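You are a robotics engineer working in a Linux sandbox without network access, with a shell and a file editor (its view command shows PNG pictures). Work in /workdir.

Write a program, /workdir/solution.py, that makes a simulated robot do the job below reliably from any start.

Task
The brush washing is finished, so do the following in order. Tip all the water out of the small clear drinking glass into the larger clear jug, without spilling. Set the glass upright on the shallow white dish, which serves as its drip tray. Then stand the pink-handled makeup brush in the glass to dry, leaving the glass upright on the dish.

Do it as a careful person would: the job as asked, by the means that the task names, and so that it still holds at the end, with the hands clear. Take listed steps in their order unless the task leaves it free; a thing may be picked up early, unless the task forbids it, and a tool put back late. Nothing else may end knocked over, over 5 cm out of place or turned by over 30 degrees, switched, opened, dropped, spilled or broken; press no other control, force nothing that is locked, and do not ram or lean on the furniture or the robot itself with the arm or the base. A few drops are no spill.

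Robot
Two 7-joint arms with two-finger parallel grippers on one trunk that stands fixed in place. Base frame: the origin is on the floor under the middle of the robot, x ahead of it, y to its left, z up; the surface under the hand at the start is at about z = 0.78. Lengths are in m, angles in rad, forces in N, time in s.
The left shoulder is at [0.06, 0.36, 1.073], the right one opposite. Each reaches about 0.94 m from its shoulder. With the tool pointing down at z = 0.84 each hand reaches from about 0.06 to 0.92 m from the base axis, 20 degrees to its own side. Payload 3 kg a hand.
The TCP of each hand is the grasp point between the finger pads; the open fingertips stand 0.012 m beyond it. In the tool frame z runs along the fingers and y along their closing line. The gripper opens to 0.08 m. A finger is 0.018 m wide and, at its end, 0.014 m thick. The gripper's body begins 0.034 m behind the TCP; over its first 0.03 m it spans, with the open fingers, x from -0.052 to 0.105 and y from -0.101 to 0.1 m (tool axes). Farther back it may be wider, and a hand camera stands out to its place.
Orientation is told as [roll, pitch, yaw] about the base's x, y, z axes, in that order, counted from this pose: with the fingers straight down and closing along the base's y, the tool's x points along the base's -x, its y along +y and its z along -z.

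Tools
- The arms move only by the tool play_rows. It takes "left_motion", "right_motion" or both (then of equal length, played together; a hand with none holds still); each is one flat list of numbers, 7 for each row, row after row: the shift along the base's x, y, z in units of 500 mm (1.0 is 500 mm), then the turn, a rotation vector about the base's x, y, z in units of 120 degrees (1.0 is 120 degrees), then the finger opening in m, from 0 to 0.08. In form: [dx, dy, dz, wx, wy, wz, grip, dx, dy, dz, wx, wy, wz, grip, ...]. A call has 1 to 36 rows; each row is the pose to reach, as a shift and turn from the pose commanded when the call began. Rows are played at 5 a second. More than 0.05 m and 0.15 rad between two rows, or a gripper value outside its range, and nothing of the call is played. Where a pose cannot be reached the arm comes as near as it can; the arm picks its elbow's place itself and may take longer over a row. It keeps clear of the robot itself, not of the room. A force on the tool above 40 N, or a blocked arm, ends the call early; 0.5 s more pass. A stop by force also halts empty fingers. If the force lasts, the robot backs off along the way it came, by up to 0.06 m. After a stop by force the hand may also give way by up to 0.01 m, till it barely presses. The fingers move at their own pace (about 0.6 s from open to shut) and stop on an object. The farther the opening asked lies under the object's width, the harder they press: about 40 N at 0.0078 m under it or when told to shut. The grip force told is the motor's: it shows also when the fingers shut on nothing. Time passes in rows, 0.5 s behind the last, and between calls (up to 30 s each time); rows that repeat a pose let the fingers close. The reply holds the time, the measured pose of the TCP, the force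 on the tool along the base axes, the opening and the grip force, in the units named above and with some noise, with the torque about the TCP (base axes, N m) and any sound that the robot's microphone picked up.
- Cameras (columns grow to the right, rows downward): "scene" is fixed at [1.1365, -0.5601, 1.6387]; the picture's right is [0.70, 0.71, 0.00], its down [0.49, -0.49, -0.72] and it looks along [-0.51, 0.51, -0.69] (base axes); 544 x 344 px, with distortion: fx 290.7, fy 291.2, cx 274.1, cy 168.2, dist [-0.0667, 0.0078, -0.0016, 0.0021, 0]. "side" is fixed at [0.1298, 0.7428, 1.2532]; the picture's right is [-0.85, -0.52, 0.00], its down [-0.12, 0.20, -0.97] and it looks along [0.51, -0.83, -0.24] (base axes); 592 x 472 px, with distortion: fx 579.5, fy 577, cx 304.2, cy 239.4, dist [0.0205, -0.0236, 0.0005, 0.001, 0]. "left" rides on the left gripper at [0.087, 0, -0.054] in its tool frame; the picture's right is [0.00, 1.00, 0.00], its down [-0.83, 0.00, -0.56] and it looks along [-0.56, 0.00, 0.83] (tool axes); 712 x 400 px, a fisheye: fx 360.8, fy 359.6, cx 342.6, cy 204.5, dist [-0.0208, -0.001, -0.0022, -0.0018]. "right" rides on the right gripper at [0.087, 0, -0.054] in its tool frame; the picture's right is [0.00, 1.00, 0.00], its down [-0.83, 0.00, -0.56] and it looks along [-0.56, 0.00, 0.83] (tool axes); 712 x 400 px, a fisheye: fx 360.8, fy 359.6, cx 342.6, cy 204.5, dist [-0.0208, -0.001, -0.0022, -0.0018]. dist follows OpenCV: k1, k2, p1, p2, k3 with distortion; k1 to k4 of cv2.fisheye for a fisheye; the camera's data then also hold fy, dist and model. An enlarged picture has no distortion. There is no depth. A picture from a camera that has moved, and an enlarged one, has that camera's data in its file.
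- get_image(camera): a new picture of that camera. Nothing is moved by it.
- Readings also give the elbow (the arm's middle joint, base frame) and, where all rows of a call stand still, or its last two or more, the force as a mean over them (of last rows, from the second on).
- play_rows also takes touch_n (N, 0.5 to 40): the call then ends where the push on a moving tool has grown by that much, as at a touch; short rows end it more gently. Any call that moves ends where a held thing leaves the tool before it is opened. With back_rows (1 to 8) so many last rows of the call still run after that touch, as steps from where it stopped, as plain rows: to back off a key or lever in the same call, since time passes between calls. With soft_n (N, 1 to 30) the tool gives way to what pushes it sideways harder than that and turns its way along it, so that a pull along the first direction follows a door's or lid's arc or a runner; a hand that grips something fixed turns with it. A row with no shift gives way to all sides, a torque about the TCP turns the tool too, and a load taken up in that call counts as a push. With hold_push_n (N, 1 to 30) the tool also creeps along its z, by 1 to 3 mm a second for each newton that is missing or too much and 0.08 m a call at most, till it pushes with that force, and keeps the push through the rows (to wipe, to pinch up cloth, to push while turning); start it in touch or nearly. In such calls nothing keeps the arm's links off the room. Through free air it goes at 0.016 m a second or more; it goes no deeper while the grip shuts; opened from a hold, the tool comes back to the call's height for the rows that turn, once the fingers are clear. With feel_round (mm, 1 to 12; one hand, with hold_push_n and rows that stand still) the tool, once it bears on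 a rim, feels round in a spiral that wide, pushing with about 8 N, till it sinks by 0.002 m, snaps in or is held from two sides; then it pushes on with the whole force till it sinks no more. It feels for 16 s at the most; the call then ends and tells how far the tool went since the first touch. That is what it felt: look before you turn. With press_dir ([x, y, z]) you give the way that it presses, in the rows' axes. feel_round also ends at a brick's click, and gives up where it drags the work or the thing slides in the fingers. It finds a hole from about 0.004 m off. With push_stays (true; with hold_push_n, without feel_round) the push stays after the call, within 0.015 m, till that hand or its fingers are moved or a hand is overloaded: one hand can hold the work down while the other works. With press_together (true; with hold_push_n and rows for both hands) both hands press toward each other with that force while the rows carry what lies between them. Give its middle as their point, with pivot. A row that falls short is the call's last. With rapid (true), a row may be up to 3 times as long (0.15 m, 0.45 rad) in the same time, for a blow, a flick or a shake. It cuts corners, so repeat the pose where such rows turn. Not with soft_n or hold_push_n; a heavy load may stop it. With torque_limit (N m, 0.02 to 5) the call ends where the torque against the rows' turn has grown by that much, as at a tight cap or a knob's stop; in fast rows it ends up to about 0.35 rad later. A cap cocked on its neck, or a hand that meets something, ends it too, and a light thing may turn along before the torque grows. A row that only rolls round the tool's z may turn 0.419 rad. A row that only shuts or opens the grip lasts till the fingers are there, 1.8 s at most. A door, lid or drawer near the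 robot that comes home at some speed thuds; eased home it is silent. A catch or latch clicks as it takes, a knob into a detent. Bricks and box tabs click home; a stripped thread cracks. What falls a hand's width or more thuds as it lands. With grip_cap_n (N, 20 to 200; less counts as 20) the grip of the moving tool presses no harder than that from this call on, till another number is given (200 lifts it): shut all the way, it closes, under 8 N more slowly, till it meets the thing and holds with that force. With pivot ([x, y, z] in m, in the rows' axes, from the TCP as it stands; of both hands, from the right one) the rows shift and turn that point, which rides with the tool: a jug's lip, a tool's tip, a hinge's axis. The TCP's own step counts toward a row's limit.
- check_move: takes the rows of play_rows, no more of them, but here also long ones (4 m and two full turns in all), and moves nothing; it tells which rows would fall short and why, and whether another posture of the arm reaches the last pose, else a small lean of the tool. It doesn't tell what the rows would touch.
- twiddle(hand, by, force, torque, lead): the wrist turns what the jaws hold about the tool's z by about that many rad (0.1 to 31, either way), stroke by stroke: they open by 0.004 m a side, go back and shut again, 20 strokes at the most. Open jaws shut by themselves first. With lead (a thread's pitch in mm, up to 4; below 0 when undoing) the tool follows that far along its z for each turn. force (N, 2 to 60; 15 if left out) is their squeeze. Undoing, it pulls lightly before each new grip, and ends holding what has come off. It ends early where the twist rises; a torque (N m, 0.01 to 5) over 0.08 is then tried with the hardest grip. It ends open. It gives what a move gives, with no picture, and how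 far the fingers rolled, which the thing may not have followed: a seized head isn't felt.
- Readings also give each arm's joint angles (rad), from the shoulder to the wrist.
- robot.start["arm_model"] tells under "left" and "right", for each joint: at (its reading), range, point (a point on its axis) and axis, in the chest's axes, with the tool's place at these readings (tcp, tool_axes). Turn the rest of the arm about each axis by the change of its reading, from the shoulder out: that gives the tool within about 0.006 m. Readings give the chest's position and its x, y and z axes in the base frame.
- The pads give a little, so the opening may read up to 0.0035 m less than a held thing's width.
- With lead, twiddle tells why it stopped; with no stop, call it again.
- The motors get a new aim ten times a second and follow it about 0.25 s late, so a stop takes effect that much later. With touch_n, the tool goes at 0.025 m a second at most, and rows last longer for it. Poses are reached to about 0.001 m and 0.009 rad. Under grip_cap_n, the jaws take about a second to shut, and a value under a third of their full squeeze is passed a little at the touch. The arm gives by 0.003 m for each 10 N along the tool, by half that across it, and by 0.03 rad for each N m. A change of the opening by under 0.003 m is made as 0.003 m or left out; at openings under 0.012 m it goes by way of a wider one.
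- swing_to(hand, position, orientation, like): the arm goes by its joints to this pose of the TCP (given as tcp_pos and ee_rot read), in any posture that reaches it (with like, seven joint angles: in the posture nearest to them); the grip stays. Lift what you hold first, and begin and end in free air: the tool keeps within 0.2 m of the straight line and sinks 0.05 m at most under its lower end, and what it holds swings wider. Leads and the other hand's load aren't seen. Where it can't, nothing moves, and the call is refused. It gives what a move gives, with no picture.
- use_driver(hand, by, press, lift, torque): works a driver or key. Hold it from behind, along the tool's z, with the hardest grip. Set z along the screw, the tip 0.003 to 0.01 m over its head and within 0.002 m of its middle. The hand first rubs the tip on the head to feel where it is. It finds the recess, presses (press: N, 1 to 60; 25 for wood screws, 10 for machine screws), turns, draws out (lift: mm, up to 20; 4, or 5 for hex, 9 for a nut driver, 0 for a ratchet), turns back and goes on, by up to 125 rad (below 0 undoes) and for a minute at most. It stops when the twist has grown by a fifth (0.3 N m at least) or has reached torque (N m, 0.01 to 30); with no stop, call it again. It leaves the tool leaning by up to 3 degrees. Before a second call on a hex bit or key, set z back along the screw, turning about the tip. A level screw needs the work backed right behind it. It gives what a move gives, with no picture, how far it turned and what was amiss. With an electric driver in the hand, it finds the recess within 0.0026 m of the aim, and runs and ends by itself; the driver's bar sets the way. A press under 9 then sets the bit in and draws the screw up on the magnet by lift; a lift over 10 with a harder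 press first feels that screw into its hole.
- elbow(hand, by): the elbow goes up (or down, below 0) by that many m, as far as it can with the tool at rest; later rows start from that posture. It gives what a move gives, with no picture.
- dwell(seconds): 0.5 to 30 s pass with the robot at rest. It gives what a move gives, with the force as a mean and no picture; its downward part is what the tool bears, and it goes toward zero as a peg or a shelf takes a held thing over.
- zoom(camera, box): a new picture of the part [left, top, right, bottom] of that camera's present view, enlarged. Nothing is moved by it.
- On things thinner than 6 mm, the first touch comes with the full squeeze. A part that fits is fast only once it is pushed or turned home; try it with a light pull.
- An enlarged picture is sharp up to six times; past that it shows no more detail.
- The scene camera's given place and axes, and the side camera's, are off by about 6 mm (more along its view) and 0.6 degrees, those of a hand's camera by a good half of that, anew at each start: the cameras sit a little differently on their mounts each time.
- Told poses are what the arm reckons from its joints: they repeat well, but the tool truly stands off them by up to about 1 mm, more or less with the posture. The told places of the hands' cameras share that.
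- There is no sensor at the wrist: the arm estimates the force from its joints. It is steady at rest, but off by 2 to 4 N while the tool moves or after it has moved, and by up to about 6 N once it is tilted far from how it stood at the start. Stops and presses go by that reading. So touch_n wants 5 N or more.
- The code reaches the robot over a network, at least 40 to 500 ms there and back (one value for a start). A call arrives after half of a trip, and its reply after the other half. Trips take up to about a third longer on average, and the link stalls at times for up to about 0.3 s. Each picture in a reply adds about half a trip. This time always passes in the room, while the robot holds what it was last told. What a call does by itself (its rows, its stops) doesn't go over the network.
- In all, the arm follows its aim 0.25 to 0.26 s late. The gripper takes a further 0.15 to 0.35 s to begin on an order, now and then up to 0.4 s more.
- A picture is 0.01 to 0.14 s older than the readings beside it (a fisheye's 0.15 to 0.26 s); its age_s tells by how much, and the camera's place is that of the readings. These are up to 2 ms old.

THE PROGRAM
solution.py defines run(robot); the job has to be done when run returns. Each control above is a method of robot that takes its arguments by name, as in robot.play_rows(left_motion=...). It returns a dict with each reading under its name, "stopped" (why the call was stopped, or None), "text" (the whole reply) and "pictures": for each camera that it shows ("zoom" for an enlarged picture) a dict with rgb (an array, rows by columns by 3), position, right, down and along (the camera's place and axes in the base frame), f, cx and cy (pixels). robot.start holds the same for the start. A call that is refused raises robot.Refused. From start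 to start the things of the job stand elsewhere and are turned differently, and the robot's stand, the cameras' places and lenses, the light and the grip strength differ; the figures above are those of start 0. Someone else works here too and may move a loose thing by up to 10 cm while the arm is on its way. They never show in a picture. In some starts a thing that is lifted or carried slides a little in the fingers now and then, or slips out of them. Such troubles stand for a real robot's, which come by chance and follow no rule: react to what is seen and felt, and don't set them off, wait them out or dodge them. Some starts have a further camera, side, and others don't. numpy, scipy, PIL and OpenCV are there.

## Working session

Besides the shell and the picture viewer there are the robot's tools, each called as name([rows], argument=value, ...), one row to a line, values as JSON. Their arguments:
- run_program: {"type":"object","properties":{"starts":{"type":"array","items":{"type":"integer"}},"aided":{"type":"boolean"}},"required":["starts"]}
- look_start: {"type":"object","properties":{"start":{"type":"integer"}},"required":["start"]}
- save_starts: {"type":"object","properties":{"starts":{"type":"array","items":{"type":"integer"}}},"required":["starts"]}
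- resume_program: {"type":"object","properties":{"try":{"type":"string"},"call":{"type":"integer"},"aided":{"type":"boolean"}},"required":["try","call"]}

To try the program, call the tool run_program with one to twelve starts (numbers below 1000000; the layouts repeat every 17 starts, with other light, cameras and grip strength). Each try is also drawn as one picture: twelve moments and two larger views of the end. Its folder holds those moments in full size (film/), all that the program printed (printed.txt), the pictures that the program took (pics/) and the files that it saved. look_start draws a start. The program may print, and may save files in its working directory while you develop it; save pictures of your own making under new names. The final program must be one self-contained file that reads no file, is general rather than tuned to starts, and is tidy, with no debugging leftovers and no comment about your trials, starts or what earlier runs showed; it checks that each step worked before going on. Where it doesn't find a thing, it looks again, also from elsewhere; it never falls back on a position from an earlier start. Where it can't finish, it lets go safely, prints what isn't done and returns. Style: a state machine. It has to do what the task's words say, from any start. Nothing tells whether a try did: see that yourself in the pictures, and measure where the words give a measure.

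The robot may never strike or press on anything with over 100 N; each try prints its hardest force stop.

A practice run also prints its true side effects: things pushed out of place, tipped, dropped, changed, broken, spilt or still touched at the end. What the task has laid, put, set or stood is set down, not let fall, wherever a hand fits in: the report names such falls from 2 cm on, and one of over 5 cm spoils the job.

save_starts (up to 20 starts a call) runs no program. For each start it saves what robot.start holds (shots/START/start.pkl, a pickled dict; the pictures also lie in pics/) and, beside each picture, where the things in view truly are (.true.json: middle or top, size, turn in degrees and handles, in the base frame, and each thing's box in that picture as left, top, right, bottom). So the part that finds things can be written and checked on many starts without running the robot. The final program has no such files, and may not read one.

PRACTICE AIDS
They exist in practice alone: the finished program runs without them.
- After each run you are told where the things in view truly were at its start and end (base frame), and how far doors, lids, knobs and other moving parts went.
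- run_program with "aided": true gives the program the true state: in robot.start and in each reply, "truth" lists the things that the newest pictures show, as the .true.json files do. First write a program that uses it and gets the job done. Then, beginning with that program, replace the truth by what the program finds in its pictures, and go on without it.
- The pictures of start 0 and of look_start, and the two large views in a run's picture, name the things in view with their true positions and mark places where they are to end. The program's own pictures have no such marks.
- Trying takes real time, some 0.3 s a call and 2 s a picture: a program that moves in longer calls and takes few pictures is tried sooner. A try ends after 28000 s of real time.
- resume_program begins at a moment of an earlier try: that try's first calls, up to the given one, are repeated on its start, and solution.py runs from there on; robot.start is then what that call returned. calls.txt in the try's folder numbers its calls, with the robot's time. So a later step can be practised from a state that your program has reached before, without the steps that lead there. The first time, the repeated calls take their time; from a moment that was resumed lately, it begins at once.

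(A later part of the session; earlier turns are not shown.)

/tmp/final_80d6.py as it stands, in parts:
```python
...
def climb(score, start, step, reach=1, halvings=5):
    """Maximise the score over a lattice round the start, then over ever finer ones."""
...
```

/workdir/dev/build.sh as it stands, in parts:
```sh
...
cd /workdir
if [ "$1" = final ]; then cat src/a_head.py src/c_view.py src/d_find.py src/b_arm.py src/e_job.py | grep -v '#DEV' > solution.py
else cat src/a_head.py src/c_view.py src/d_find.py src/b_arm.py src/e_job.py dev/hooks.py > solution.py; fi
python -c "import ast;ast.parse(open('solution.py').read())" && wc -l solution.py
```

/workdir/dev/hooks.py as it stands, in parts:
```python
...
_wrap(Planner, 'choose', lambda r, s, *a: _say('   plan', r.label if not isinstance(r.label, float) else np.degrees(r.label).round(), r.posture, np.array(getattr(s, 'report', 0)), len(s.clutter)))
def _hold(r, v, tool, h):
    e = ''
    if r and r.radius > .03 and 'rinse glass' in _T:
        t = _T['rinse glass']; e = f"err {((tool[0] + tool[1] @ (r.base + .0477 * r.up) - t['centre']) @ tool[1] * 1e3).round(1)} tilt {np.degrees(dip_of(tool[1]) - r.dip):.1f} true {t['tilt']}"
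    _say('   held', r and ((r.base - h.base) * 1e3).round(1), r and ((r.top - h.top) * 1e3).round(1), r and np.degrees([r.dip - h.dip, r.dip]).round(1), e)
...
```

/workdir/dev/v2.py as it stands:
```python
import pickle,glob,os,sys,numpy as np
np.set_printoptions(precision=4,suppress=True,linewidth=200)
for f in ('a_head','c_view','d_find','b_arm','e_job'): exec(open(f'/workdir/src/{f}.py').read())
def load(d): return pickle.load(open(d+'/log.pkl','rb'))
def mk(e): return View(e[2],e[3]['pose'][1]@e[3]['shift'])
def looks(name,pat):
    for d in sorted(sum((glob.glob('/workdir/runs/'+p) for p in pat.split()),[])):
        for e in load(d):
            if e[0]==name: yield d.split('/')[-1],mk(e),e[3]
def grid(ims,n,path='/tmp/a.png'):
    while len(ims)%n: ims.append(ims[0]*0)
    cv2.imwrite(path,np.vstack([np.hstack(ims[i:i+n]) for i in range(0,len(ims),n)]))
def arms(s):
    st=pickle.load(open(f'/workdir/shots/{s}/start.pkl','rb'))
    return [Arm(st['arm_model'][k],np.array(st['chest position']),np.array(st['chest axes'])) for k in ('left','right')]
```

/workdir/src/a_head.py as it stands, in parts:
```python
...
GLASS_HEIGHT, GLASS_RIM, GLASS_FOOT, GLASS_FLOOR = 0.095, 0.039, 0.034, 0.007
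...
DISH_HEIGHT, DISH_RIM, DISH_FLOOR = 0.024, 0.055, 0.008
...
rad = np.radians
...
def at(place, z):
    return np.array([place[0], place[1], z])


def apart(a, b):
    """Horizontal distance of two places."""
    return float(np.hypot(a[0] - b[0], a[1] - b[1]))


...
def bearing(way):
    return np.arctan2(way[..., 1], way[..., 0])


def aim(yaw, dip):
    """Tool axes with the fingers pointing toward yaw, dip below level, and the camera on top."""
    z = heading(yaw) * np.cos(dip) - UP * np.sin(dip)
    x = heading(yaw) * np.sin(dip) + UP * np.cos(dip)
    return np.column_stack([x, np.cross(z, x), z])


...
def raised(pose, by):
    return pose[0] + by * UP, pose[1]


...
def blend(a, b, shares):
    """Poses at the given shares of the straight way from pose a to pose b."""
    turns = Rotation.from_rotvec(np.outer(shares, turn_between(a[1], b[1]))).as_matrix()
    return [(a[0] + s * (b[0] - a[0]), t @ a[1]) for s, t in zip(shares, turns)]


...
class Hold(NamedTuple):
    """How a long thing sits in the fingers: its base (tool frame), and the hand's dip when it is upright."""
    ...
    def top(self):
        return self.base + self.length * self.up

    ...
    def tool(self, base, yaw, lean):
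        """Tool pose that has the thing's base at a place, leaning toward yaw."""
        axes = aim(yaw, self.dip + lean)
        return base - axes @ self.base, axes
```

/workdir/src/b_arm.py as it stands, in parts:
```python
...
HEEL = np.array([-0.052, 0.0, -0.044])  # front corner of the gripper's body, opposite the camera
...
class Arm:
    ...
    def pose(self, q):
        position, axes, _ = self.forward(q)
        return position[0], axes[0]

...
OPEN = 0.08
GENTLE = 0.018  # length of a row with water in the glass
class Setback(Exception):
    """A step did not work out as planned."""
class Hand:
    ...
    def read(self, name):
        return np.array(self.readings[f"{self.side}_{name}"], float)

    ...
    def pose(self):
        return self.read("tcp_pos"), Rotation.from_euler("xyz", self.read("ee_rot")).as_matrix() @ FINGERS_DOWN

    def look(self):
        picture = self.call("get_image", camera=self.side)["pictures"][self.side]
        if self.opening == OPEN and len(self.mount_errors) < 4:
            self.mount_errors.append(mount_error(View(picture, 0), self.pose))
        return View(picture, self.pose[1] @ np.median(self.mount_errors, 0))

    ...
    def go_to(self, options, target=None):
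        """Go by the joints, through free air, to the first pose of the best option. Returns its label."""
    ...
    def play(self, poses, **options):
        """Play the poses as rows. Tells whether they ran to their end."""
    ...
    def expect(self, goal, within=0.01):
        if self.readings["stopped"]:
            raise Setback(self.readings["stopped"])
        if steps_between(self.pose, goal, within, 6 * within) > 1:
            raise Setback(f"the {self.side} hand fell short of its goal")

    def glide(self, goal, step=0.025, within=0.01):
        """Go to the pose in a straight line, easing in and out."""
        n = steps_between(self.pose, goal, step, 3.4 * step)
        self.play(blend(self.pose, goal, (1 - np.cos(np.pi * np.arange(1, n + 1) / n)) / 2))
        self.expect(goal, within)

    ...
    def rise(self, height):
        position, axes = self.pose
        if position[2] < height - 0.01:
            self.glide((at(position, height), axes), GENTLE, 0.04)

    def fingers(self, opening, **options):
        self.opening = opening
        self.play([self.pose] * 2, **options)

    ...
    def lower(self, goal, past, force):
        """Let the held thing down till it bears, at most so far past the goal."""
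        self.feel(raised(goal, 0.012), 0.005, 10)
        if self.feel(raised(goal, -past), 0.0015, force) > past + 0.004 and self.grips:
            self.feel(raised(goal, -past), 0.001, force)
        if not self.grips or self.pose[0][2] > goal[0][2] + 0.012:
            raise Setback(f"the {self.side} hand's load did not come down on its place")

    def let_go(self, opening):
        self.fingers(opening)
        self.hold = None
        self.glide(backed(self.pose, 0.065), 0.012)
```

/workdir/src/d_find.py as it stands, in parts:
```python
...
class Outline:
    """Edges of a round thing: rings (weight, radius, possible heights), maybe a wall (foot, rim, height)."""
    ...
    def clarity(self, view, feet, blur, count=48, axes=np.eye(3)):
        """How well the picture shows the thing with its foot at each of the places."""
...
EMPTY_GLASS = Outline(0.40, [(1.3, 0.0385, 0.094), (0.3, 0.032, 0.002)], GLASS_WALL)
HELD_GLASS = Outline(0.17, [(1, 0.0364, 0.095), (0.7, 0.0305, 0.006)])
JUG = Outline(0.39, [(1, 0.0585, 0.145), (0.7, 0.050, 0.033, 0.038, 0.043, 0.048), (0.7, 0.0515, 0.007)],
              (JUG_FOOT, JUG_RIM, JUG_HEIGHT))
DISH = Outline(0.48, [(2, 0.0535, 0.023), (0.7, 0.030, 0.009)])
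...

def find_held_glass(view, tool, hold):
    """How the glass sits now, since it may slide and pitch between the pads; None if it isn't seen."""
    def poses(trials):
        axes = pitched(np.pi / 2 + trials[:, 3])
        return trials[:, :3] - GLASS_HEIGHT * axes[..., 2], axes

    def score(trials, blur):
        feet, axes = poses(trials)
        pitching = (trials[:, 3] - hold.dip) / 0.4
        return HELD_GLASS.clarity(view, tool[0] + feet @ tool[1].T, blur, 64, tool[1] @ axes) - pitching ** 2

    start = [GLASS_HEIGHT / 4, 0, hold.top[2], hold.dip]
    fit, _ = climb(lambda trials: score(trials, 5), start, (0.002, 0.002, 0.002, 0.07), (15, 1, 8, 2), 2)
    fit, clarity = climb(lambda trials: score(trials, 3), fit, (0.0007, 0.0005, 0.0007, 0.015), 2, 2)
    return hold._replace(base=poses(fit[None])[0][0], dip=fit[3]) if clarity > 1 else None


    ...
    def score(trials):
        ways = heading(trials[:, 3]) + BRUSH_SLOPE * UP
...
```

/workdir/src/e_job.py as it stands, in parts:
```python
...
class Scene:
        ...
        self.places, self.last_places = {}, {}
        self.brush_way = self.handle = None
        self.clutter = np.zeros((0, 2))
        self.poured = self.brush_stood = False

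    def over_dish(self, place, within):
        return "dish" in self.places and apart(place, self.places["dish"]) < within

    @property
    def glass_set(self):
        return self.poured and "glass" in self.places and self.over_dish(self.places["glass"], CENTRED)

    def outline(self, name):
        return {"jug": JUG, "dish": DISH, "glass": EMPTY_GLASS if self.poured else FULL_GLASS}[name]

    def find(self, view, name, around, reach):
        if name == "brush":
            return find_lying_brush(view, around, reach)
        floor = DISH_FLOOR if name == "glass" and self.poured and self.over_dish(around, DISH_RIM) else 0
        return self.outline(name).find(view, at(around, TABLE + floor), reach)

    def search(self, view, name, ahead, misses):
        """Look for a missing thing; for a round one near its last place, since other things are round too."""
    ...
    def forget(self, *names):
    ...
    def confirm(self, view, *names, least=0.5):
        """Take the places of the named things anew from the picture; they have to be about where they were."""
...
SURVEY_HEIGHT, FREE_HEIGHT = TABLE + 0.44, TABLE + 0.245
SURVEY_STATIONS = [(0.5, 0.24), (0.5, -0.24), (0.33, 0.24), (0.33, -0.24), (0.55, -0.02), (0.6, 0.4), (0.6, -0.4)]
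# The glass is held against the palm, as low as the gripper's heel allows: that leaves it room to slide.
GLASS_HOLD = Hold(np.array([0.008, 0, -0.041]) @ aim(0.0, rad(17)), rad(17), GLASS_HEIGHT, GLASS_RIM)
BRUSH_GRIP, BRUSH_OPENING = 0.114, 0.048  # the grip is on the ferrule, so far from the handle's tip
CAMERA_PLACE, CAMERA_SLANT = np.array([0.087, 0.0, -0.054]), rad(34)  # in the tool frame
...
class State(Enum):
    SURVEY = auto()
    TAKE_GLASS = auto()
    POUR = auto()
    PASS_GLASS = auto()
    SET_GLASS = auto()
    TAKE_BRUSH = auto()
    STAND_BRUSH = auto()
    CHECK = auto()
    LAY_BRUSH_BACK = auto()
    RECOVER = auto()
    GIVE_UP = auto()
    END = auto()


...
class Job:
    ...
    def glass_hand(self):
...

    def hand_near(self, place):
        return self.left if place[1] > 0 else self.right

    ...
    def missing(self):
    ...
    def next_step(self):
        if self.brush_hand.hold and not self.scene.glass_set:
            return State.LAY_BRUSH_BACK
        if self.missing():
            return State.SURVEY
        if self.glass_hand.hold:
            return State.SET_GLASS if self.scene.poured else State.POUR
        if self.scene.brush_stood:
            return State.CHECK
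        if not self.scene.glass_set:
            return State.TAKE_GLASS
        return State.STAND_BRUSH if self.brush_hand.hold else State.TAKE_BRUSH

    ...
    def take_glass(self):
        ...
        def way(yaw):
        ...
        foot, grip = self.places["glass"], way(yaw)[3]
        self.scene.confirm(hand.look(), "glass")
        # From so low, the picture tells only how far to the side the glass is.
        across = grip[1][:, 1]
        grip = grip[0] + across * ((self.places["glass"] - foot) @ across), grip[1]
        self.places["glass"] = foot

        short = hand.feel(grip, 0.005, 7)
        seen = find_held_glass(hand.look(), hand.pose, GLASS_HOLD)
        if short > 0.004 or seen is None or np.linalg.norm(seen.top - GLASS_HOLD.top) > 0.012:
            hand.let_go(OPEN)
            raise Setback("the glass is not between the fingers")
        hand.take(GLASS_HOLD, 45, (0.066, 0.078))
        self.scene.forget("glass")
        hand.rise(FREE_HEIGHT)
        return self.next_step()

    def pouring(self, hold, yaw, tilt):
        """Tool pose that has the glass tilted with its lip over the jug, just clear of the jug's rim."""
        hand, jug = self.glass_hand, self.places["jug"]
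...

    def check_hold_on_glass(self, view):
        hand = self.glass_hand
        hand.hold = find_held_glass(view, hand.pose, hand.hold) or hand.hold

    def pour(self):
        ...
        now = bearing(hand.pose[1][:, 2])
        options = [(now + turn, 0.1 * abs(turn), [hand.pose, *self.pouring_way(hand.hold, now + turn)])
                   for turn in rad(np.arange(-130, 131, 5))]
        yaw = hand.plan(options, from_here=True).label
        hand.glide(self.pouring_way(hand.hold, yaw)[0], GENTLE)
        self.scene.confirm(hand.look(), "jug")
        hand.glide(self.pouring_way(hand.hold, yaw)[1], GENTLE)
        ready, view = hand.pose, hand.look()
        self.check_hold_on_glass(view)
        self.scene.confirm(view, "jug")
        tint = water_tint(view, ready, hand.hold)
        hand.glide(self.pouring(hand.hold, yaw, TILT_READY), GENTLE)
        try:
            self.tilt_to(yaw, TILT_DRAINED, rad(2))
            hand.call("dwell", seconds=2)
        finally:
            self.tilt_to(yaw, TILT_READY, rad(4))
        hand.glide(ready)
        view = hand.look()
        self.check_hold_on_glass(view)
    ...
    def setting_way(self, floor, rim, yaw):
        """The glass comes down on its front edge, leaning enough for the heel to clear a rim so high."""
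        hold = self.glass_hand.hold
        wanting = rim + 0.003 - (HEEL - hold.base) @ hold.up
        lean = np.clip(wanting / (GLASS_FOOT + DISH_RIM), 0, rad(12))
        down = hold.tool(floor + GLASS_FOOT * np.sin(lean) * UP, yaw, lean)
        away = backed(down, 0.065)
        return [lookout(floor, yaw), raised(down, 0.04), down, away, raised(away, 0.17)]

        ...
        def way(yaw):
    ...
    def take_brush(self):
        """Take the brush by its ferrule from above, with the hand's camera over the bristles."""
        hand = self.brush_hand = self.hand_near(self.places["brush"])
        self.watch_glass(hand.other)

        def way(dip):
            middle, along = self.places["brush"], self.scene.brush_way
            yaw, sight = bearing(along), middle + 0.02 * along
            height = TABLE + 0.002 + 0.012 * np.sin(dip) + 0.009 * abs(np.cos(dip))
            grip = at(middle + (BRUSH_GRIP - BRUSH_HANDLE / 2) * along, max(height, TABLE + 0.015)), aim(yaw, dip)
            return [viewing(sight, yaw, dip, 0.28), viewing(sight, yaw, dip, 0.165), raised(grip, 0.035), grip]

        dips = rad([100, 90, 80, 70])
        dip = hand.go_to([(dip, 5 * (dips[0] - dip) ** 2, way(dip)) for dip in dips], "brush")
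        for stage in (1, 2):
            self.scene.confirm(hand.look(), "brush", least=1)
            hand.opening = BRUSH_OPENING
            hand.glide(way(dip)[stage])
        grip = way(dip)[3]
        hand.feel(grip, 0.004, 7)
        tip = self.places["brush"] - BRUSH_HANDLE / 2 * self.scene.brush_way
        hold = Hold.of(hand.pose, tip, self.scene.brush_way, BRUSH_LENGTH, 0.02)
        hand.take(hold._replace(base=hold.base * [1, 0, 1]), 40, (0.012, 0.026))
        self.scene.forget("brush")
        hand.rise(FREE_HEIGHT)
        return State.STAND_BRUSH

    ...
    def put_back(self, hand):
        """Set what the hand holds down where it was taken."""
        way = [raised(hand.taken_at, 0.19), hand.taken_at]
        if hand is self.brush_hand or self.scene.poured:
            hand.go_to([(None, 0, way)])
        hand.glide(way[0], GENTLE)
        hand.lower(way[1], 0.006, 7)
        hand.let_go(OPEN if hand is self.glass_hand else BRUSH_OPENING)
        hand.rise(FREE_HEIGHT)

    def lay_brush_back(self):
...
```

View /tmp/a.png

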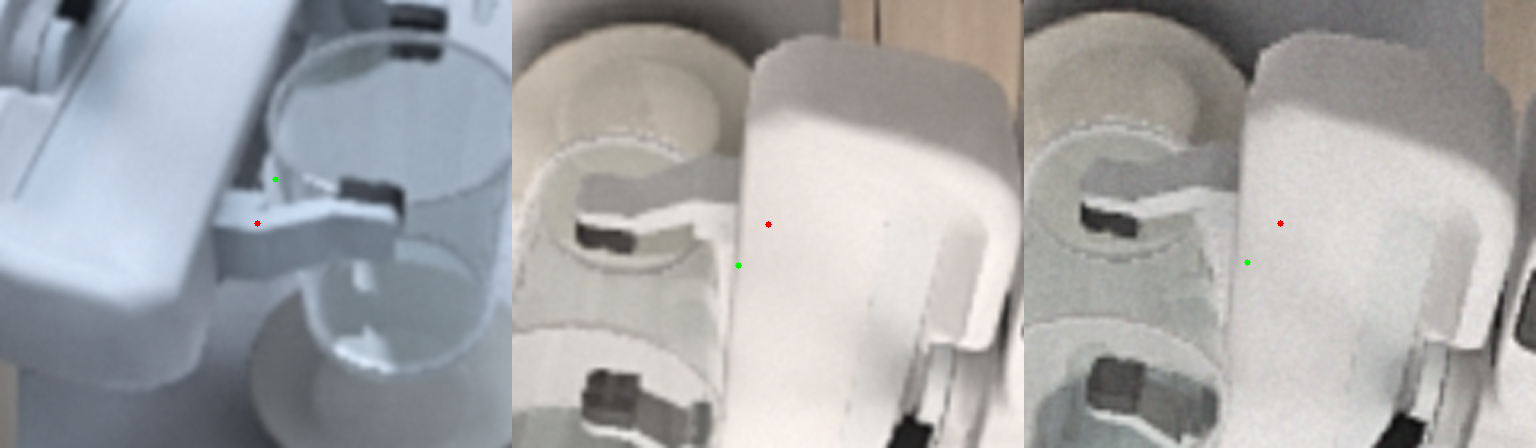

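```bash
cd /workdir; cat /tmp/ed.py; python - <<'E'
def sub(path, old, new):
    s=open(path).read(); assert s.count(old)==1,(path,old,s.count(old)); open(path,'w').write(s.replace(old,new))
F,A,J='src/d_find.py','src/b_arm.py','src/e_job.py'
sub(F,'''HELD_GLASS = Outline(0.17, [(1, 0.0364, 0.095), (0.7, 0.0305, 0.006)])
''','''HELD_GLASS = Outline(0.17, [(1, 0.0364, 0.095), (0.7, 0.0305, 0.006)])
HELD_FULL_GLASS = Outline(0.17, [*HELD_GLASS.rings, (0.5, 0.032, 0.021, 0.024, 0.027)])
''')
sub(F,'def find_held_glass(view, tool, hold):','def find_held_glass(view, tool, hold, outline):')
sub(F,'''        pitching = (trials[:, 3] - hold.dip) / 0.4
        return HELD_GLASS.clarity(''','''        pitching = (trials[:, 3] - hold.dip) / 0.8
        return outline.clarity(''')
sub(F,'''    start = [GLASS_HEIGHT / 4, 0, hold.top[2], hold.dip]
    fit, _ = climb(lambda trials: score(trials, 5), start, (0.002, 0.002, 0.002, 0.07), (15, 1, 8, 2), 2)
''','''    start = [GLASS_HOLD.top[0] / 2, 0, 0.004, hold.dip]
    fit, _ = climb(lambda trials: score(trials, 5), start, (0.002, 0, 0.002, 0.07), (17, 0, 12, 4), 2)
''')
sub(J,'''# The glass is held against the palm, as low as the gripper's heel allows: that leaves it room to slide.
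GLASS_HOLD = Hold(np.array([0.008, 0, -0.041]) @ aim(0.0, rad(17)), rad(17), GLASS_HEIGHT, GLASS_RIM)
''','')
sub('src/a_head.py','''        return base - axes @ self.base, axes
''','''        return base - axes @ self.base, axes


# The glass is held against the palm, as low as the gripper's body allows: its wall widens above the pads.
GLASS_HOLD = Hold(np.array([0.008, 0, -0.041]) @ aim(0.0, rad(17)), rad(17), GLASS_HEIGHT, GLASS_RIM)
''')
sub(A,'''    def fingers(self, opening, **options):''','''    def lift(self, height):
        """Take a load off the table, slowly and evenly."""
        goal = at(self.pose[0], height), self.pose[1]
        self.play(blend(self.pose, goal, np.arange(1, 37) / 36))
        self.expect(goal, 0.04)

    def fingers(self, opening, **options):''')
sub(J,'''    LAY_BRUSH_BACK = auto()
''','''    SET_GLASS_BACK = auto()
    LAY_BRUSH_BACK = auto()
''')
sub(J,'''    def hand_near(self, place):''','''    @property
    def grip_spoilt(self):
        """Whether the glass has slid too far in the fingers to be poured from."""
        hold = self.glass_hand.hold
        return hold and not self.scene.poured and np.linalg.norm(hold.top - GLASS_HOLD.top) > 0.02

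    def hand_near(self, place):''')
sub(J,'''            return State.LAY_BRUSH_BACK
        if self.missing():''','''            return State.LAY_BRUSH_BACK
        if self.grip_spoilt:
            return State.SET_GLASS_BACK
        if self.missing():''')
sub(J,'''        seen = find_held_glass(hand.look(), hand.pose, GLASS_HOLD)
''','''        outline = HELD_GLASS if self.scene.poured else HELD_FULL_GLASS
        seen = find_held_glass(hand.look(), hand.pose, GLASS_HOLD, outline)
''')
sub(J,'''        self.scene.forget("glass")
        hand.rise(FREE_HEIGHT)
        return self.next_step()
''','''        self.scene.forget("glass")
        hand.lift(FREE_HEIGHT)
        self.check_hold_on_glass(hand.look(), outline)
        self.insist_on_good_grip()
        return self.next_step()
''')
sub(J,'''    def check_hold_on_glass(self, view):
        hand = self.glass_hand
        hand.hold = find_held_glass(view, hand.pose, hand.hold) or hand.hold
''','''    def check_hold_on_glass(self, view, outline=HELD_GLASS):
        hand = self.glass_hand
        hand.hold = find_held_glass(view, hand.pose, hand.hold, outline) or hand.hold

    def insist_on_good_grip(self):
        if self.grip_spoilt:
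            raise Setback("the glass has slid in the fingers")
''')
sub(J,'''        self.check_hold_on_glass(view)
        self.scene.confirm(view, "jug")
        tint''','''        self.check_hold_on_glass(view)
        self.insist_on_good_grip()
        self.scene.confirm(view, "jug")
        tint''')
sub(J,'''        """The glass comes down on its front edge, leaning enough for the heel to clear a rim so high."""
        hold = self.glass_hand.hold
        wanting = rim + 0.003 - (HEEL - hold.base) @ hold.up
        lean = np.clip(wanting / (GLASS_FOOT + DISH_RIM), 0, rad(12))
''','''        """The glass leans forward just enough for the heel to pass over, or else outside, a rim so high."""
        hold = self.glass_hand.hold
        wanting = rim + 0.003 - (HEEL - hold.base) @ hold.up
        lean = np.clip(min(wanting / (GLASS_FOOT + DISH_RIM), rad(20) - hold.dip), 0, rad(12))
''')
sub(J,'''        self.scene.forget("brush")
        hand.rise(FREE_HEIGHT)''','''        self.scene.forget("brush")
        hand.lift(FREE_HEIGHT)''')
sub(J,'''        way = [raised(hand.taken_at, 0.19), hand.taken_at]
        if hand is self.brush_hand or self.scene.poured:
            hand.go_to([(None, 0, way)])
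        hand.glide(way[0], GENTLE)
        hand.lower(way[1], 0.006, 7)
        hand.let_go(OPEN if hand is self.glass_hand else BRUSH_OPENING)
        hand.rise(FREE_HEIGHT)
''','''        down = hand.taken_at
        if hand is self.glass_hand:
            down = self.setting_way(self.scene.last_places["glass"], 0, bearing(down[1][:, 2]))[2]
        if hand is self.brush_hand or self.scene.poured:
            hand.go_to([(None, 0, [raised(down, 0.19), down])])
        elif apart(hand.pose[0], down[0]) > 0.05:
            hand.glide(raised(hand.pose, 0.05), GENTLE)
            hand.glide(raised(down, 0.19), GENTLE)
        hand.glide(raised(down, 0.04), GENTLE / 2)
        hand.lower(down, 0.006, 7)
        hand.let_go(OPEN if hand is self.glass_hand else BRUSH_OPENING)
        hand.rise(FREE_HEIGHT)

    def set_glass_back(self):
        self.put_back(self.glass_hand)
        self.places["glass"] = self.scene.last_places["glass"]
        return self.next_step()
''')
s=open('dev/hooks.py').read().replace("def _hold(r, v, tool, h):","def _hold(r, v, tool, h, *a):"); open('dev/hooks.py','w').write(s)
E
dev/build.sh; cat dev/mc.py
```

```text
def sub(s, old, new):
    assert s.count(old) == 1, (s.count(old), old)
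    return s.replace(old, new)
def between(s, a, b): return s[s.index(a):s.index(b, s.index(a))]
1483 solution.py
"""Kinematics-only stand-in: exercises the planning of the job on jittered layouts."""
exec(open('/workdir/dev/v2.py').read().replace("exec(open(f'/workdir/src/{f}.py').read())","exec(''.join(l for l in open(f'/workdir/src/{f}.py') if '#DEV' not in l or 'report' in l))"))
import json,time
def layout(s):
    T={}; clutter=[]
    for f in glob.glob(f'/workdir/shots/{s}/pics/*.true.json'):
        t=json.load(open(f)); t=t if isinstance(t,list) else t['things']
        for x in t:
            n=x['name']; c=np.array(x.get('centre',[0,0,0]))
            if n=='rinse glass': T['glass']=at(c,TABLE)
            elif n=='water jug': T['jyaw']=rad(x['yaw']); T['jug']=at(c,TABLE)-.0135*heading(T['jyaw'])
            elif n=='trinket dish': T['dish']=at(c,TABLE)
            elif n=='makeup brush' and not (abs(x['yaw']-176)<1 and c[1]>-.15): T['byaw']=rad(x['yaw']); T['brush']=at(c,TABLE+BRUSH_LEVEL)-.0385*heading(T['byaw'])
            elif n in('lipstick','nail polish','makeup brush'): clutter.append(c[:2])
    f=f'/tmp/clut{s}.npy'
    if not os.path.exists(f):
        d=(glob.glob(f'/workdir/runs/007_start{s}')+glob.glob(f'/workdir/runs/012_start{s}')+glob.glob(f'/workdir/runs/013_start{s}'))[0]
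        c=_clutter([View(e[2],0) for e in load(d)[:2]],min(T[k][0] for k in THINGS))
        np.save(f,c[[min(apart(x,T['brush']+a*heading(T['byaw'])) for a in np.linspace(-.04,.11,6))>.04 and apart(x,T['dish'])>.075 and (x[0]>.4) for x in c]])
    T['clutter']=np.load(f); return T
_clutter=find_clutter
class Fake:
    class Refused(Exception): pass
    def __init__(s,n,T):
        s.start=pickle.load(open(f'/workdir/shots/{n}/start.pkl','rb')); s.T=T; s.A=dict(zip(('left','right'),arms(n)))
        s.q={k:np.array(s.start[k+'_joint angles']) for k in s.A}; s.g={k:.08 for k in s.A}; s.t=0; s.start.update(s.reply()); s.min=(1,'')
    def reply(s):
        r={'stopped':None,'time':s.t}
        for k,a in s.A.items():
            p,A=a.pose(s.q[k]); w=s.g[k] or (.072 if k==W['job'].glass_hand.side else .019)
            r.update({k+'_tcp_pos':p,k+'_ee_rot':Rotation.from_matrix(A@FINGERS_DOWN).as_euler('xyz'),k+'_joint angles':s.q[k],k+'_grip_width':w,k+'_grip_force':0 if s.g[k] else 30})
        return r
    gh='left'
    def play_rows(s,left_motion=None,right_motion=None,touch_n=None,**k):
        k='left' if left_motion else 'right'; rows=np.reshape(left_motion or right_motion,(-1,7)); a=s.A[k]; p,A=a.pose(s.q[k]); last=np.zeros(7)
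        for r in rows:
            d=r-last; last=r
            if np.linalg.norm(d[:3])*.5>.05 or np.linalg.norm(d[3:6])*rad(120)>.16: raise s.Refused('long row')
            s.q[k]=a.solve(s.q[k],(p+.5*r[:3])[None],(Rotation.from_rotvec(r[3:6]*rad(120)).as_matrix()@A)[None],3)[0][0]; s.g[k]=r[6]; s.t+=.2
        s.t+=.5; return s.reply()
    def swing_to(s,hand,like,**k): s.q[hand]=np.array(like); s.t+=2; return s.reply()
    def dwell(s,seconds): s.t+=seconds; return s.reply()
W={}
Hand.look=lambda h:None
Scene.strike=lambda *a:None
def _find(sc,v,name,around,reach):
    T=W['T']
    if name=='brush': return Sighting(2,T['brush'],unit(heading(T['byaw'])+BRUSH_SLOPE*UP))
    if name=='glass' and sc.poured: return Sighting(2,sc.places.get('glass',W.get('spot',T['dish'])))
    return Sighting(2,T[name])
Scene.find=_find
find_handle=lambda v,j:j+JUG_HANDLE*heading(W['T']['jyaw']) if W['T'].get('handle',1) else None
find_clutter=lambda *a:W['T']['clutter']
find_held_glass=find_held_brush=lambda v,t,h:h
water_tint=lambda *a:0
brush_stands=lambda *a:True
_choose=Planner.choose
def choose(s,options,from_here):
    t=time.time(); r=_choose(s,options,from_here); f=sys._getframe(1)
    while f.f_code.co_name in('plan','go_to','weigh'): f=f.f_back
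    if f.f_code.co_name not in('survey','watch','step_aside'):
        rep=getattr(s,'report',[9,9,9,9]); W['out'].append(f"{f.f_code.co_name[:7]}:{np.degrees(r.label).round().astype(int) if isinstance(r.label,float) else r.label and (r.label[0][:2].round(2).tolist(),round(np.degrees(r.label[1])))} c{rep[0]:.1f} r{rep[1]*1e3:.0f} s{rep[2]:.2f} {time.time()-t:.1f}s"); W['room']=min(W['room'],r.room)
    if isinstance(r.label,tuple): W['spot']=r.label[0]
    return r
Planner.choose=choose
_print=print
def print(*a): W['out'].append('!'+' '.join(map(str,a))[:46])
def trial(n,T):
    W.update(T=T,out=[],room=1); r=Fake(n,T); W['job']=Job(r); W.pop('spot',0); W['job'].setbacks.update([State.SET_GLASS]*3*('PASS' in os.environ)); W['job'].run(); return W['out'][-1].startswith('!Done'),W['out'][:-1],r.t
def jitter(T,rng,amount):
    while True:
        U=dict(T,jyaw=rng.uniform(-np.pi,np.pi),byaw=rng.uniform(-np.pi,np.pi),handle=rng.random()<.8)
        for k in THINGS: U[k]=T[k]+np.r_[rng.uniform(-amount,amount,2),0]
        h=U['jug']+JUG_HANDLE*heading(U['jyaw']); bp=[U['brush']+s*heading(U['byaw']) for s in(-.048,0,.06,.125)]
        edge=np.sort(T['clutter'][:,0])[8]-.03
        if min(apart(U['glass'],U['jug']),apart(U['dish'],U['jug']))<.175 or min(apart(h,U['glass']),apart(h,U['dish']))<.1: continue
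        if min(apart(p,U['dish']) for p in bp)<.085 or max(p[0] for p in bp)>edge+.01 or min(p[0] for p in bp)<edge-.28 or apart(U['dish'],U['brush']+.0385*heading(U['byaw']))<.14: continue
        if min(apart(U[k],c) for c in T['clutter'] for k in('glass','jug','dish'))<.08 or min(U[k][0] for k in THINGS)<edge-.25: continue
        if edge>.7 and rng.random()<.25:
            dx=rng.uniform(.05,.25); U.update({k:U[k]-[dx,0,0] for k in THINGS},clutter=U['clutter']-[dx,0])
        return U
if __name__=='__main__':
    seed=int(sys.argv[1]); amount=float(sys.argv[2]); N=eval(sys.argv[3]); rng=np.random.default_rng(seed); bad=0
    for n in N:
        T=layout(n%17); T=jitter(T,rng,amount) if amount else T
        ok,out,t=trial(n%17,T); bad+=not ok
        if not amount or not ok or any(o[0]=='!' for o in out) or W['room']<.004:
            _print(n,ok,f't{t:.0f}',' | '.join(dict.fromkeys(o.rsplit(' ',1)[0] if amount else o for o in out)),flush=True)
            if amount: _print('     ',{k:np.round(T[k][:2],3).tolist() for k in THINGS},np.degrees([T['jyaw'],T['byaw']]).round(),T['handle'])
    _print('bad',bad,'of',len(N))
```

```bash
cd /workdir; export OMP_NUM_THREADS=1 OPENBLAS_NUM_THREADS=1; sed -i 's/find_held_glass=find_held_brush=lambda v,t,h:h/find_held_glass=find_held_brush=lambda v,t,h,*a:h/' dev/mc.py; (python dev/mc.py 0 0 "range(9)" > /tmp/m1.txt 2>&1 &  python dev/mc.py 0 0 "range(9,17)" > /tmp/m2.txt 2>&1; wait); cat /tmp/m1.txt /tmp/m2.txt | sed 's/ [0-9.]*s |/ |/g; s/| take_br.*//'
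```

```text
0 True t110 take_gl:-40 c0.5 r55 s0.34 | pour:-110 c0.1 r55 s0.42 | set_gla:-10 c0.4 r49 s0.84 
1 True t111 take_gl:-40 c0.5 r55 s0.35 | pour:-105 c0.2 r55 s0.35 | set_gla:-20 c0.5 r57 s0.43 
2 True t109 take_gl:-50 c0.5 r55 s0.39 | pour:-105 c0.1 r55 s0.38 | set_gla:-10 c0.4 r49 s0.86 
3 True t110 take_gl:-50 c0.5 r55 s0.36 | pour:-115 c0.1 r55 s0.43 | set_gla:-10 c0.4 r42 s0.68 
4 True t111 take_gl:-40 c0.6 r55 s0.32 | pour:-130 c0.2 r55 s0.40 | set_gla:-10 c0.5 r49 s0.82 
5 True t110 take_gl:-50 c0.6 r55 s0.37 | pour:-115 c0.1 r55 s0.37 | set_gla:-10 c1.0 r25 s0.64 
6 True t110 take_gl:-40 c0.6 r55 s0.33 | pour:-110 c0.3 r55 s0.41 | set_gla:-20 c0.6 r40 s0.49 
7 True t111 take_gl:-50 c0.5 r55 s0.35 | pour:-110 c0.1 r55 s0.36 | set_gla:-10 c0.8 r63 s0.59 
8 True t111 take_gl:-40 c0.6 r55 s0.38 | pour:-125 c0.1 r55 s0.36 | set_gla:0 c1.9 r23 s0.27 
bad 0 of 9
9 True t110 take_gl:-40 c0.4 r55 s0.34 | pour:-125 c0.2 r55 s0.34 | set_gla:-40 c0.9 r29 s0.44 
10 True t109 take_gl:-50 c0.5 r55 s0.38 | pour:-110 c0.1 r55 s0.35 | set_gla:-10 c0.8 r30 s0.51 
11 True t116 take_gl:-40 c0.6 r44 s0.28 | pour:-110 c0.1 r55 s0.35 | set_gla:-10 c0.5 r49 s0.84 
12 True t114 take_gl:-40 c0.4 r55 s0.38 | pour:-105 c0.1 r55 s0.40 | set_gla:0 c1.4 r23 s0.68 
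13 True t113 take_gl:-40 c0.6 r55 s0.42 | pour:-125 c0.1 r55 s0.36 | set_gla:0 c2.0 r5 s0.68 
14 True t113 take_gl:-40 c0.6 r54 s0.43 | pour:-100 c0.2 r54 s0.32 | set_gla:-10 c0.5 r49 s0.64 
15 True t111 take_gl:-40 c0.8 r55 s0.22 | pour:-105 c0.1 r55 s0.39 | set_gla:0 c1.4 r15 s0.72 
16 True t111 take_gl:-40 c0.6 r55 s0.36 | pour:-105 c0.3 r55 s0.35 | set_gla:-20 c0.6 r57 s0.49 
bad 0 of 8
```

run_program(starts=[207,216,220,213,13], aided=true)

```text
start 207: the program ran to its end; ended at 158 s after 72 calls; force stops 0; side effects: none; picture: runs/056_start207/film.png
truly, at the start (base frame, m): rinse glass middle [0.651, 0.284, 0.828], turned -88.0 degrees; water jug middle [0.631, 0.095, 0.852], turned 137.0 degrees; trinket dish middle [0.592, -0.11, 0.792], turned -153.0 degrees; makeup brush middle [0.62, -0.355, 0.796], turned 16.0 degrees
truly, at the end (base frame, m): rinse glass middle [0.593, -0.11, 0.836], turned -46.0 degrees; water jug middle [0.631, 0.095, 0.852], turned 137.0 degrees; trinket dish middle [0.592, -0.11, 0.792], turned -153.0 degrees; makeup brush middle [0.605, -0.108, 0.871], turned 13.0 degrees; polish cap middle [0.83, 0.07, 0.821], turned 90.0 degrees; lipstick cap middle [0.84, 0.23, 0.83], turned 90.0 degrees; nail polish middle [0.83, 0.07, 0.805], turned 90.0 degrees; lipstick middle [0.84, 0.23, 0.814], turned 90.0 degrees
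truly, parts that move: middle table drawer slides from 0 (shut) to 330 (open) mm: 0 at the start, 0 to 0 on the way, 0 at the end; left table drawer slides from 0 (shut) to 330 (open) mm: 0 at the start, 0 to 0 on the way, 0 at the end; powder compact lid turns from 0 (shut) to 115 (open) degrees: -0 at the start, -0 to -0 on the way, -0 at the end; right table drawer slides from 0 (shut) to 330 (open) mm: 0 at the start, 0 to 0 on the way, 0 at the end
Done: the water is in the jug, the glass on the dish and the brush in the glass.

start 216: the program ran to its end; ended at 151 s after 74 calls; force stops 0; side effects: none; picture: runs/056_start216/film.png
truly, at the start (base frame, m): rinse glass middle [0.662, 0.286, 0.828], turned 25.0 degrees; water jug middle [0.696, 0.09, 0.852], turned -179.0 degrees; trinket dish middle [0.74, -0.12, 0.792], turned -168.0 degrees; makeup brush middle [0.744, -0.325, 0.796], turned 82.0 degrees
truly, at the end (base frame, m): rinse glass middle [0.74, -0.119, 0.836], turned 77.0 degrees; water jug middle [0.696, 0.09, 0.852], turned -179.0 degrees; trinket dish middle [0.74, -0.12, 0.792], turned -168.0 degrees; makeup brush middle [0.748, -0.11, 0.871], turned 57.0 degrees; polish cap middle [0.93, 0.07, 0.821], turned 90.0 degrees; lipstick cap middle [0.94, 0.23, 0.83], turned 90.0 degrees; nail polish middle [0.93, 0.07, 0.805], turned 90.0 degrees; lipstick cap middle [0.99, 0.15, 0.83], turned 90.0 degrees; lipstick middle [0.94, 0.23, 0.814], turned 90.0 degrees; polish cap middle [1.02, 0.05, 0.821], turned 110.0 degrees; lipstick middle [0.99, 0.15, 0.814], turned 90.0 degrees
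truly, parts that move: middle table drawer slides from 0 (shut) to 330 (open) mm: 0 at the start, 0 to 0 on the way, 0 at the end; left table drawer slides from 0 (shut) to 330 (open) mm: 0 at the start, 0 to 0 on the way, 0 at the end; right table drawer slides from 0 (shut) to 330 (open) mm: 0 at the start, 0 to 0 on the way, 0 at the end
Done: the water is in the jug, the glass on the dish and the brush in the glass.

start 220: the program ran to its end; ended at 173 s after 86 calls; force stops 0; side effects: none; picture: runs/056_start220/film.png
truly, at the start (base frame, m): rinse glass middle [0.735, 0.447, 0.828], turned 145.0 degrees; water jug middle [0.725, 0.046, 0.852], turned 66.0 degrees; trinket dish middle [0.646, -0.181, 0.792], turned 103.0 degrees; makeup brush middle [0.676, -0.448, 0.796], turned 75.0 degrees
truly, at the end (base frame, m): rinse glass middle [0.647, -0.182, 0.836], turned 162.0 degrees; water jug middle [0.725, 0.046, 0.852], turned 66.0 degrees; trinket dish middle [0.646, -0.182, 0.792], turned 103.0 degrees; makeup brush middle [0.655, -0.172, 0.871], turned 38.0 degrees; polish cap middle [0.88, 0.07, 0.821], turned 90.0 degrees; nail polish middle [0.88, 0.07, 0.805], turned 90.0 degrees; right table drawer middle [0.769, -0.58, 0.671], slid to 0.0 (shut 0.0, open 0.33)
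truly, parts that move: left table drawer slides from 0 (shut) to 330 (open) mm: 0 at the start, 0 to 0 on the way, 0 at the end; glass cleaner trigger turns from 0 (shut) to 20 (open) degrees: -0 at the start, -0 to -0 on the way, -0 at the end; powder compact lid turns from 0 (shut) to 115 (open) degrees: -0 at the start, -0 to -0 on the way, -0 at the end; middle table drawer slides from 0 (shut) to 330 (open) mm: 0 at the start, 0 to 0 on the way, 0 at the end; right table drawer slides from 0 (shut) to 330 (open) mm: 0 at the start, 0 to 0 on the way, 0 at the end
Done: the water is in the jug, the glass on the dish and the brush in the glass.

start 213: the program ran to its end; ended at 367 s after 172 calls; force stops 0; side effects: none; picture: runs/056_start213/film.png
truly, at the start (base frame, m): rinse glass middle [0.518, 0.459, 0.828], turned 106.0 degrees; water jug middle [0.359, 0.127, 0.852], turned -177.0 degrees; trinket dish middle [0.353, -0.261, 0.792], turned 88.0 degrees; makeup brush middle [0.313, -0.427, 0.796], turned -80.0 degrees
truly, at the end (base frame, m): rinse glass middle [0.354, -0.261, 0.836], turned 142.0 degrees; water jug middle [0.359, 0.127, 0.852], turned -177.0 degrees; trinket dish middle [0.354, -0.26, 0.792], turned 87.0 degrees; makeup brush middle [0.349, -0.249, 0.871], turned 99.0 degrees; glass cleaner trigger middle [0.853, 0.47, 1.005], turned to -0.0 degrees (shut 0.0, open 20.0); lipstick cap middle [0.59, 0.28, 0.83], turned 90.0 degrees; lipstick cap middle [0.7, 0.31, 0.83], turned 90.0 degrees; swivel mirror middle [1.012, 0.4, 1.3], turned to 0.0 degrees (shut 0.0, open 15.0); lipstick middle [0.59, 0.28, 0.814], turned 90.0 degrees; lipstick middle [0.7, 0.31, 0.814], turned 90.0 degrees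; lipstick cap middle [0.64, 0.2, 0.83], turned 90.0 degrees; microfiber cloth middle [0.675, 0.49, 0.791], its own corners [[0.743, 0.381, 0.783], [0.763, 0.614, 0.784], [0.583, 0.601, 0.783], [0.604, 0.363, 0.785]], 69% lying open; lid middle [0.79, 0.3, 0.828], turned -90.0 degrees
truly, parts that move: soap pump slides from 0 (shut) to 13 (open) mm: -0 at the start, -0 to -0 on the way, -0 at the end; glass cleaner trigger turns from 0 (shut) to 20 (open) degrees: -0 at the start, -0 to -0 on the way, -0 at the end; swivel mirror turns from 0 (shut) to 15 (open) degrees: 0 at the start, 0 to 0 on the way, 0 at the end; right table drawer slides from 0 (shut) to 330 (open) mm: 0 at the start, 0 to 0 on the way, 0 at the end; powder compact lid turns from 0 (shut) to 115 (open) degrees: -0 at the start, -0 to -0 on the way, -0 at the end; middle table drawer slides from 0 (shut) to 330 (open) mm: 0 at the start, 0 to 0 on the way, 0 at the end
TAKE_GLASS: the glass has slid in the fingers
CHECK: the brush does not stand in the glass
SURVEY: not found: brush
SURVEY: not found: brush
SURVEY: not found: brush
SURVEY: not found: brush
SURVEY: not found: brush
Not done: standing the brush in the glass

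start 13: the program ran to its end; ended at 166 s after 80 calls; force stops 0; side effects: none; picture: runs/056_start13/film.png
truly, at the start (base frame, m): rinse glass middle [0.741, 0.261, 0.828], turned -5.0 degrees; water jug middle [0.594, 0.079, 0.852], turned -154.0 degrees; trinket dish middle [0.651, -0.114, 0.792], turned 96.0 degrees; makeup brush middle [0.738, -0.273, 0.796], turned 5.0 degrees
truly, at the end (base frame, m): rinse glass middle [0.653, -0.112, 0.836], turned 54.0 degrees; water jug middle [0.594, 0.079, 0.852], turned -154.0 degrees; trinket dish middle [0.652, -0.113, 0.792], turned 95.0 degrees; makeup brush middle [0.66, -0.102, 0.87], turned 55.0 degrees; polish cap middle [0.83, 0.07, 0.821], turned 90.0 degrees; lipstick cap middle [0.84, 0.23, 0.83], turned 90.0 degrees; nail polish middle [0.83, 0.07, 0.805], turned 90.0 degrees; lipstick cap middle [0.89, 0.15, 0.83], turned 90.0 degrees; lipstick middle [0.84, 0.23, 0.814], turned 90.0 degrees; lipstick middle [0.89, 0.15, 0.814], turned 90.0 degrees; polish cap middle [0.92, 0.05, 0.821], turned 110.0 degrees
truly, parts that move: right table drawer slides from 0 (shut) to 330 (open) mm: 0 at the start, 0 to 0 on the way, 0 at the end; middle table drawer slides from 0 (shut) to 330 (open) mm: 0 at the start, 0 to 0 on the way, 0 at the end; powder compact lid turns from 0 (shut) to 115 (open) degrees: -0 at the start, -0 to -0 on the way, -0 at the end; soap pump slides from 0 (shut) to 13 (open) mm: -0 at the start, -0 to -0 on the way, -0 at the end
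Done: the water is in the jug, the glass on the dish and the brush in the glass.
```

```bash
cd /workdir; for d in $(ls -td runs/*/ | head -5 | tac); do echo $d; grep -E 'held|PRINT|water_tint|brush_stands|feel|Error' ${d}dbg.txt | grep -v 'feel left 0.00[0-2]' | cut -c1-150; done
```

```text
runs/056_start216/
   held [ 0.8 -1.2  1.8] [ 0.7 -1.2  1.4] [ 0.2 17.2] err [0.7 1.9 1.1] tilt 0.1 true 0
   held [-4.1  0.   3.4] [-3.   0.   7.3] [-2.4 14.6] err [-2.8  1.3  2.3] tilt 2.8 true 3
   held [ 3.2  0.  -6.6] [ 4.4  0.  -1.3] [-3.2 11.3] err [ 1.7  0.1 -0.2] tilt 43.5 true 41
   water_tint 0.045578088611364365
   held [-0.3 -0.2  6.7] [-0.4 -0.2  6.1] [ 0.4 11.8] err [-1.2  0.4  3.2] tilt 43.5 true 43
   water_tint 0.002932158298790455
   held [-0.8  0.  -3. ] [-0.3  0.  -0.7] [-1.4 10.3] err [-3.4  0.9  0. ] tilt 24.4 true 23
   held [ 0.  -0.1  3.8] [-0.6 -0.1  0.5] [ 2.  12.3] err [-3.7  1.2  1.7] tilt 8.0 true 9
   held [ 6.1  0.  -5.3] [6.5 0.  1.1] [-2.1  2.9] 
   held [-4.5  0.   0.6] [-4.5  0.   0.6] [0.  2.9] 
   brush_stands True
PRINT Done: the water is in the jug, the glass on the dish and the brush in the glass.
runs/056_start207/
   held [2.4 0.4 2.4] [2.  0.4 1.1] [ 0.8 17.8] err [ 1.9 -1.   0.9] tilt -0.7 true 0
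   held [-1.8 -0.4  4.3] [-2.4 -0.4  2.3] [ 1.2 18.2] err [-1.7 -0.5  2.2] tilt -1.4 true 0
   held [ 3.1  0.5 -6.9] [ 4.8  0.5 -1.2] [-3.6 14.6] err [ 1.8 -0.7 -1.8] tilt 43.8 true 41
   water_tint 0.06270073354244232
   held [0.1 0.8 1.6] [-0.3  0.8  0. ] [ 1.  15.6] err [ 1.4  0.5 -0.3] tilt 42.7 true 41
   water_tint 0.013212564401328564
   held [ 4.7 -1.2  6.6] [ 4.8 -1.2  6.9] [-0.1 15.5] err [-1.7 -0.8  2.5] tilt 19.3 true 20
   held [-0.4  0.   0.9] [-0.8  0.  -0.4] [ 0.8 16.3] err [-1.8 -0.2  3. ] tilt 3.8 true 5
   feel left 0.003 F [-0.7 -0.1  6.7] 
   held [3.  0.  1.1] [2.7 0.  0. ] [ 0.4 15.7] 
   held [ 0.7  0.  -1.6] [1.3 0.  0.5] [-0.7 15. ] 
   feel left 0.0041 F [ 0.5 -1.9  0. ] stopped in row 13 (right hand): the force on the tool changed by as much as was asked; the commanded
   brush_stands True
PRINT Done: the water is in the jug, the glass on the dish and the brush in the glass.
runs/056_start13/
   held [-1.5  0.1  3.8] [-2.5  0.1  0.7] [ 2. 19.] err [-3.1 -0.4  0.9] tilt -1.9 true 0
   held [ 1.2 -0.2  1.6] [ 0.8 -0.2  0.6] [ 0.6 17.6] err [ 0.2 -0.2  0.1] tilt -0.4 true 0
   held [ 0.2  0.5 -4. ] [1.7 0.5 1. ] [-3.2 14.5] err [ 1.4 -0.  -0.9] tilt 43.2 true 41
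   water_tint 0.06933604180812836
   held [0.3 0.2 1.1] [-0.1  0.2 -0.5] [ 1.  15.5] err [ 1.4  1.2 -0.9] tilt 42.3 true 41
   water_tint 0.007560140453279018
   held [-3.5 -0.1  1.8] [-4.  -0.1 -0.1] [ 1.2 16.7] err [-2.5  0.   0.1] tilt 18.3 true 18
   held [ 0.6  0.8 -0.3] [ 0.6  0.8 -0.3] [ 0.  16.7] err [-1.3  1.5 -0.5] tilt 3.2 true 3
   feel left 0.0035 F [-1.8 -0.2  9.9] 
   held [-3.6  0.  -1.8] [-3.8  0.   0.4] [-0.7 -5.5] 
   held [-1.8  0.  -0.6] [-1.9  0.   0.5] [-0.4 -5.9] 
   brush_stands True
PRINT Done: the water is in the jug, the glass on the dish and the brush in the glass.
runs/056_start220/
   held [ 2.4 -0.2  0.8] [ 2.5 -0.2  1.1] [-0.2 16.8] err [1.5 0.3 0.3] tilt 0.3 true 0
   held [-1.4  0.   3.6] [-2.   0.   1.7] [ 1.2 18.2] err [-2.2  0.   2.7] tilt -1.1 true 0
   held [ 3.   0.1 -5.3] [4.6 0.1 0.1] [-3.4 14.8] err [ 1.8  0.6 -0.9] tilt 43.5 true 41
   water_tint 0.04995869845151901
   held [-0.6 -0.1  1.5] [-1.1 -0.1 -0.4] [ 1.1 15.9] err [1.3 0.5 0.1] tilt 42.6 true 41
   water_tint 0.0002682507038116455
   held [-3.  -0.4  2.1] [-3.3 -0.4  1.2] [ 0.6 16.5] err [-1.8 -0.1  1.2] tilt 18.3 true 18
   held [0.5 1.  3. ] [0.3 1.  2.2] [ 0.5 17. ] err [-2.1  0.8  2.2] tilt 3.5 true 5
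   held [-0.7  0.   0.2] [-0.7  0.   0.2] [ 0.  15.2] 
   held [1.2 0.  0.1] [1.5 0.  1.1] [-0.4 14.8] 
   brush_stands True
PRINT Done: the water is in the jug, the glass on the dish and the brush in the glass.
runs/056_start213/
   held [-2.1  1.1  3.8] [-3.   1.1  1. ] [ 1.8 18.8] err [-2.7  0.7  2.2] tilt -1.8 true 0
   held [-54.4   0.1  18.3] [-53.    0.1  23.3] [-3.2 13.8] err [-2.3 -1.3  7.2] tilt 2.9 true 14
PRINT TAKE_GLASS: the glass has slid in the fingers
   feel left 0.0081 F [-0.2 -1.5  1.6] stopped in row 10 (left hand): the force on the tool changed by as much as was asked; the commanded 
   held [-2.5  0.4  4.3] [-3.5  0.4  1.2] [ 2. 19.] err [-2.7  0.2  2.6] tilt -2.0 true 0
   held [-2.2 -0.2  4.9] [-2.  -0.2  5.5] [-0.4 16.6] err [-2.2 -0.   2.5] tilt 0.5 true 1
   held [ 2.9  0.6 -5.4] [ 3.9  0.6 -1.6] [-2.4 14.2] err [ 1.   0.4 -1.6] tilt 42.5 true 41
   water_tint 0.04067672789096832
   held [0.3 0.1 0.8] [0.1 0.1 0.1] [ 0.4 14.6] err [ 1.7  0.9 -0.2] tilt 42.0 true 41
   water_tint 0.015256866812705994
   held [-3.5 -1.   3.6] [-4.1 -1.   1.6] [ 1.3 15.9] err [-2.8  0.1  2.5] tilt 19.2 true 19
   held [ 0.  -0.1  0. ] [ 0.  -0.1  0. ] [ 0.  15.9] err [-2.7 -0.2  2.8] tilt 3.9 true 4
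   held [ 0.9  0.  -2.8] [1.7 0.  0.3] [-1.1 13.8] 
   held [-0.5  0.  -0.6] [-0.3  0.   0.5] [-0.4 13.4] 
   brush_stands False
PRINT CHECK: the brush does not stand in the glass
PRINT SURVEY: not found: brush
PRINT SURVEY: not found: brush
PRINT SURVEY: not found: brush
PRINT SURVEY: not found: brush
PRINT SURVEY: not found: brush
PRINT Not done: standing the brush in the glass
```

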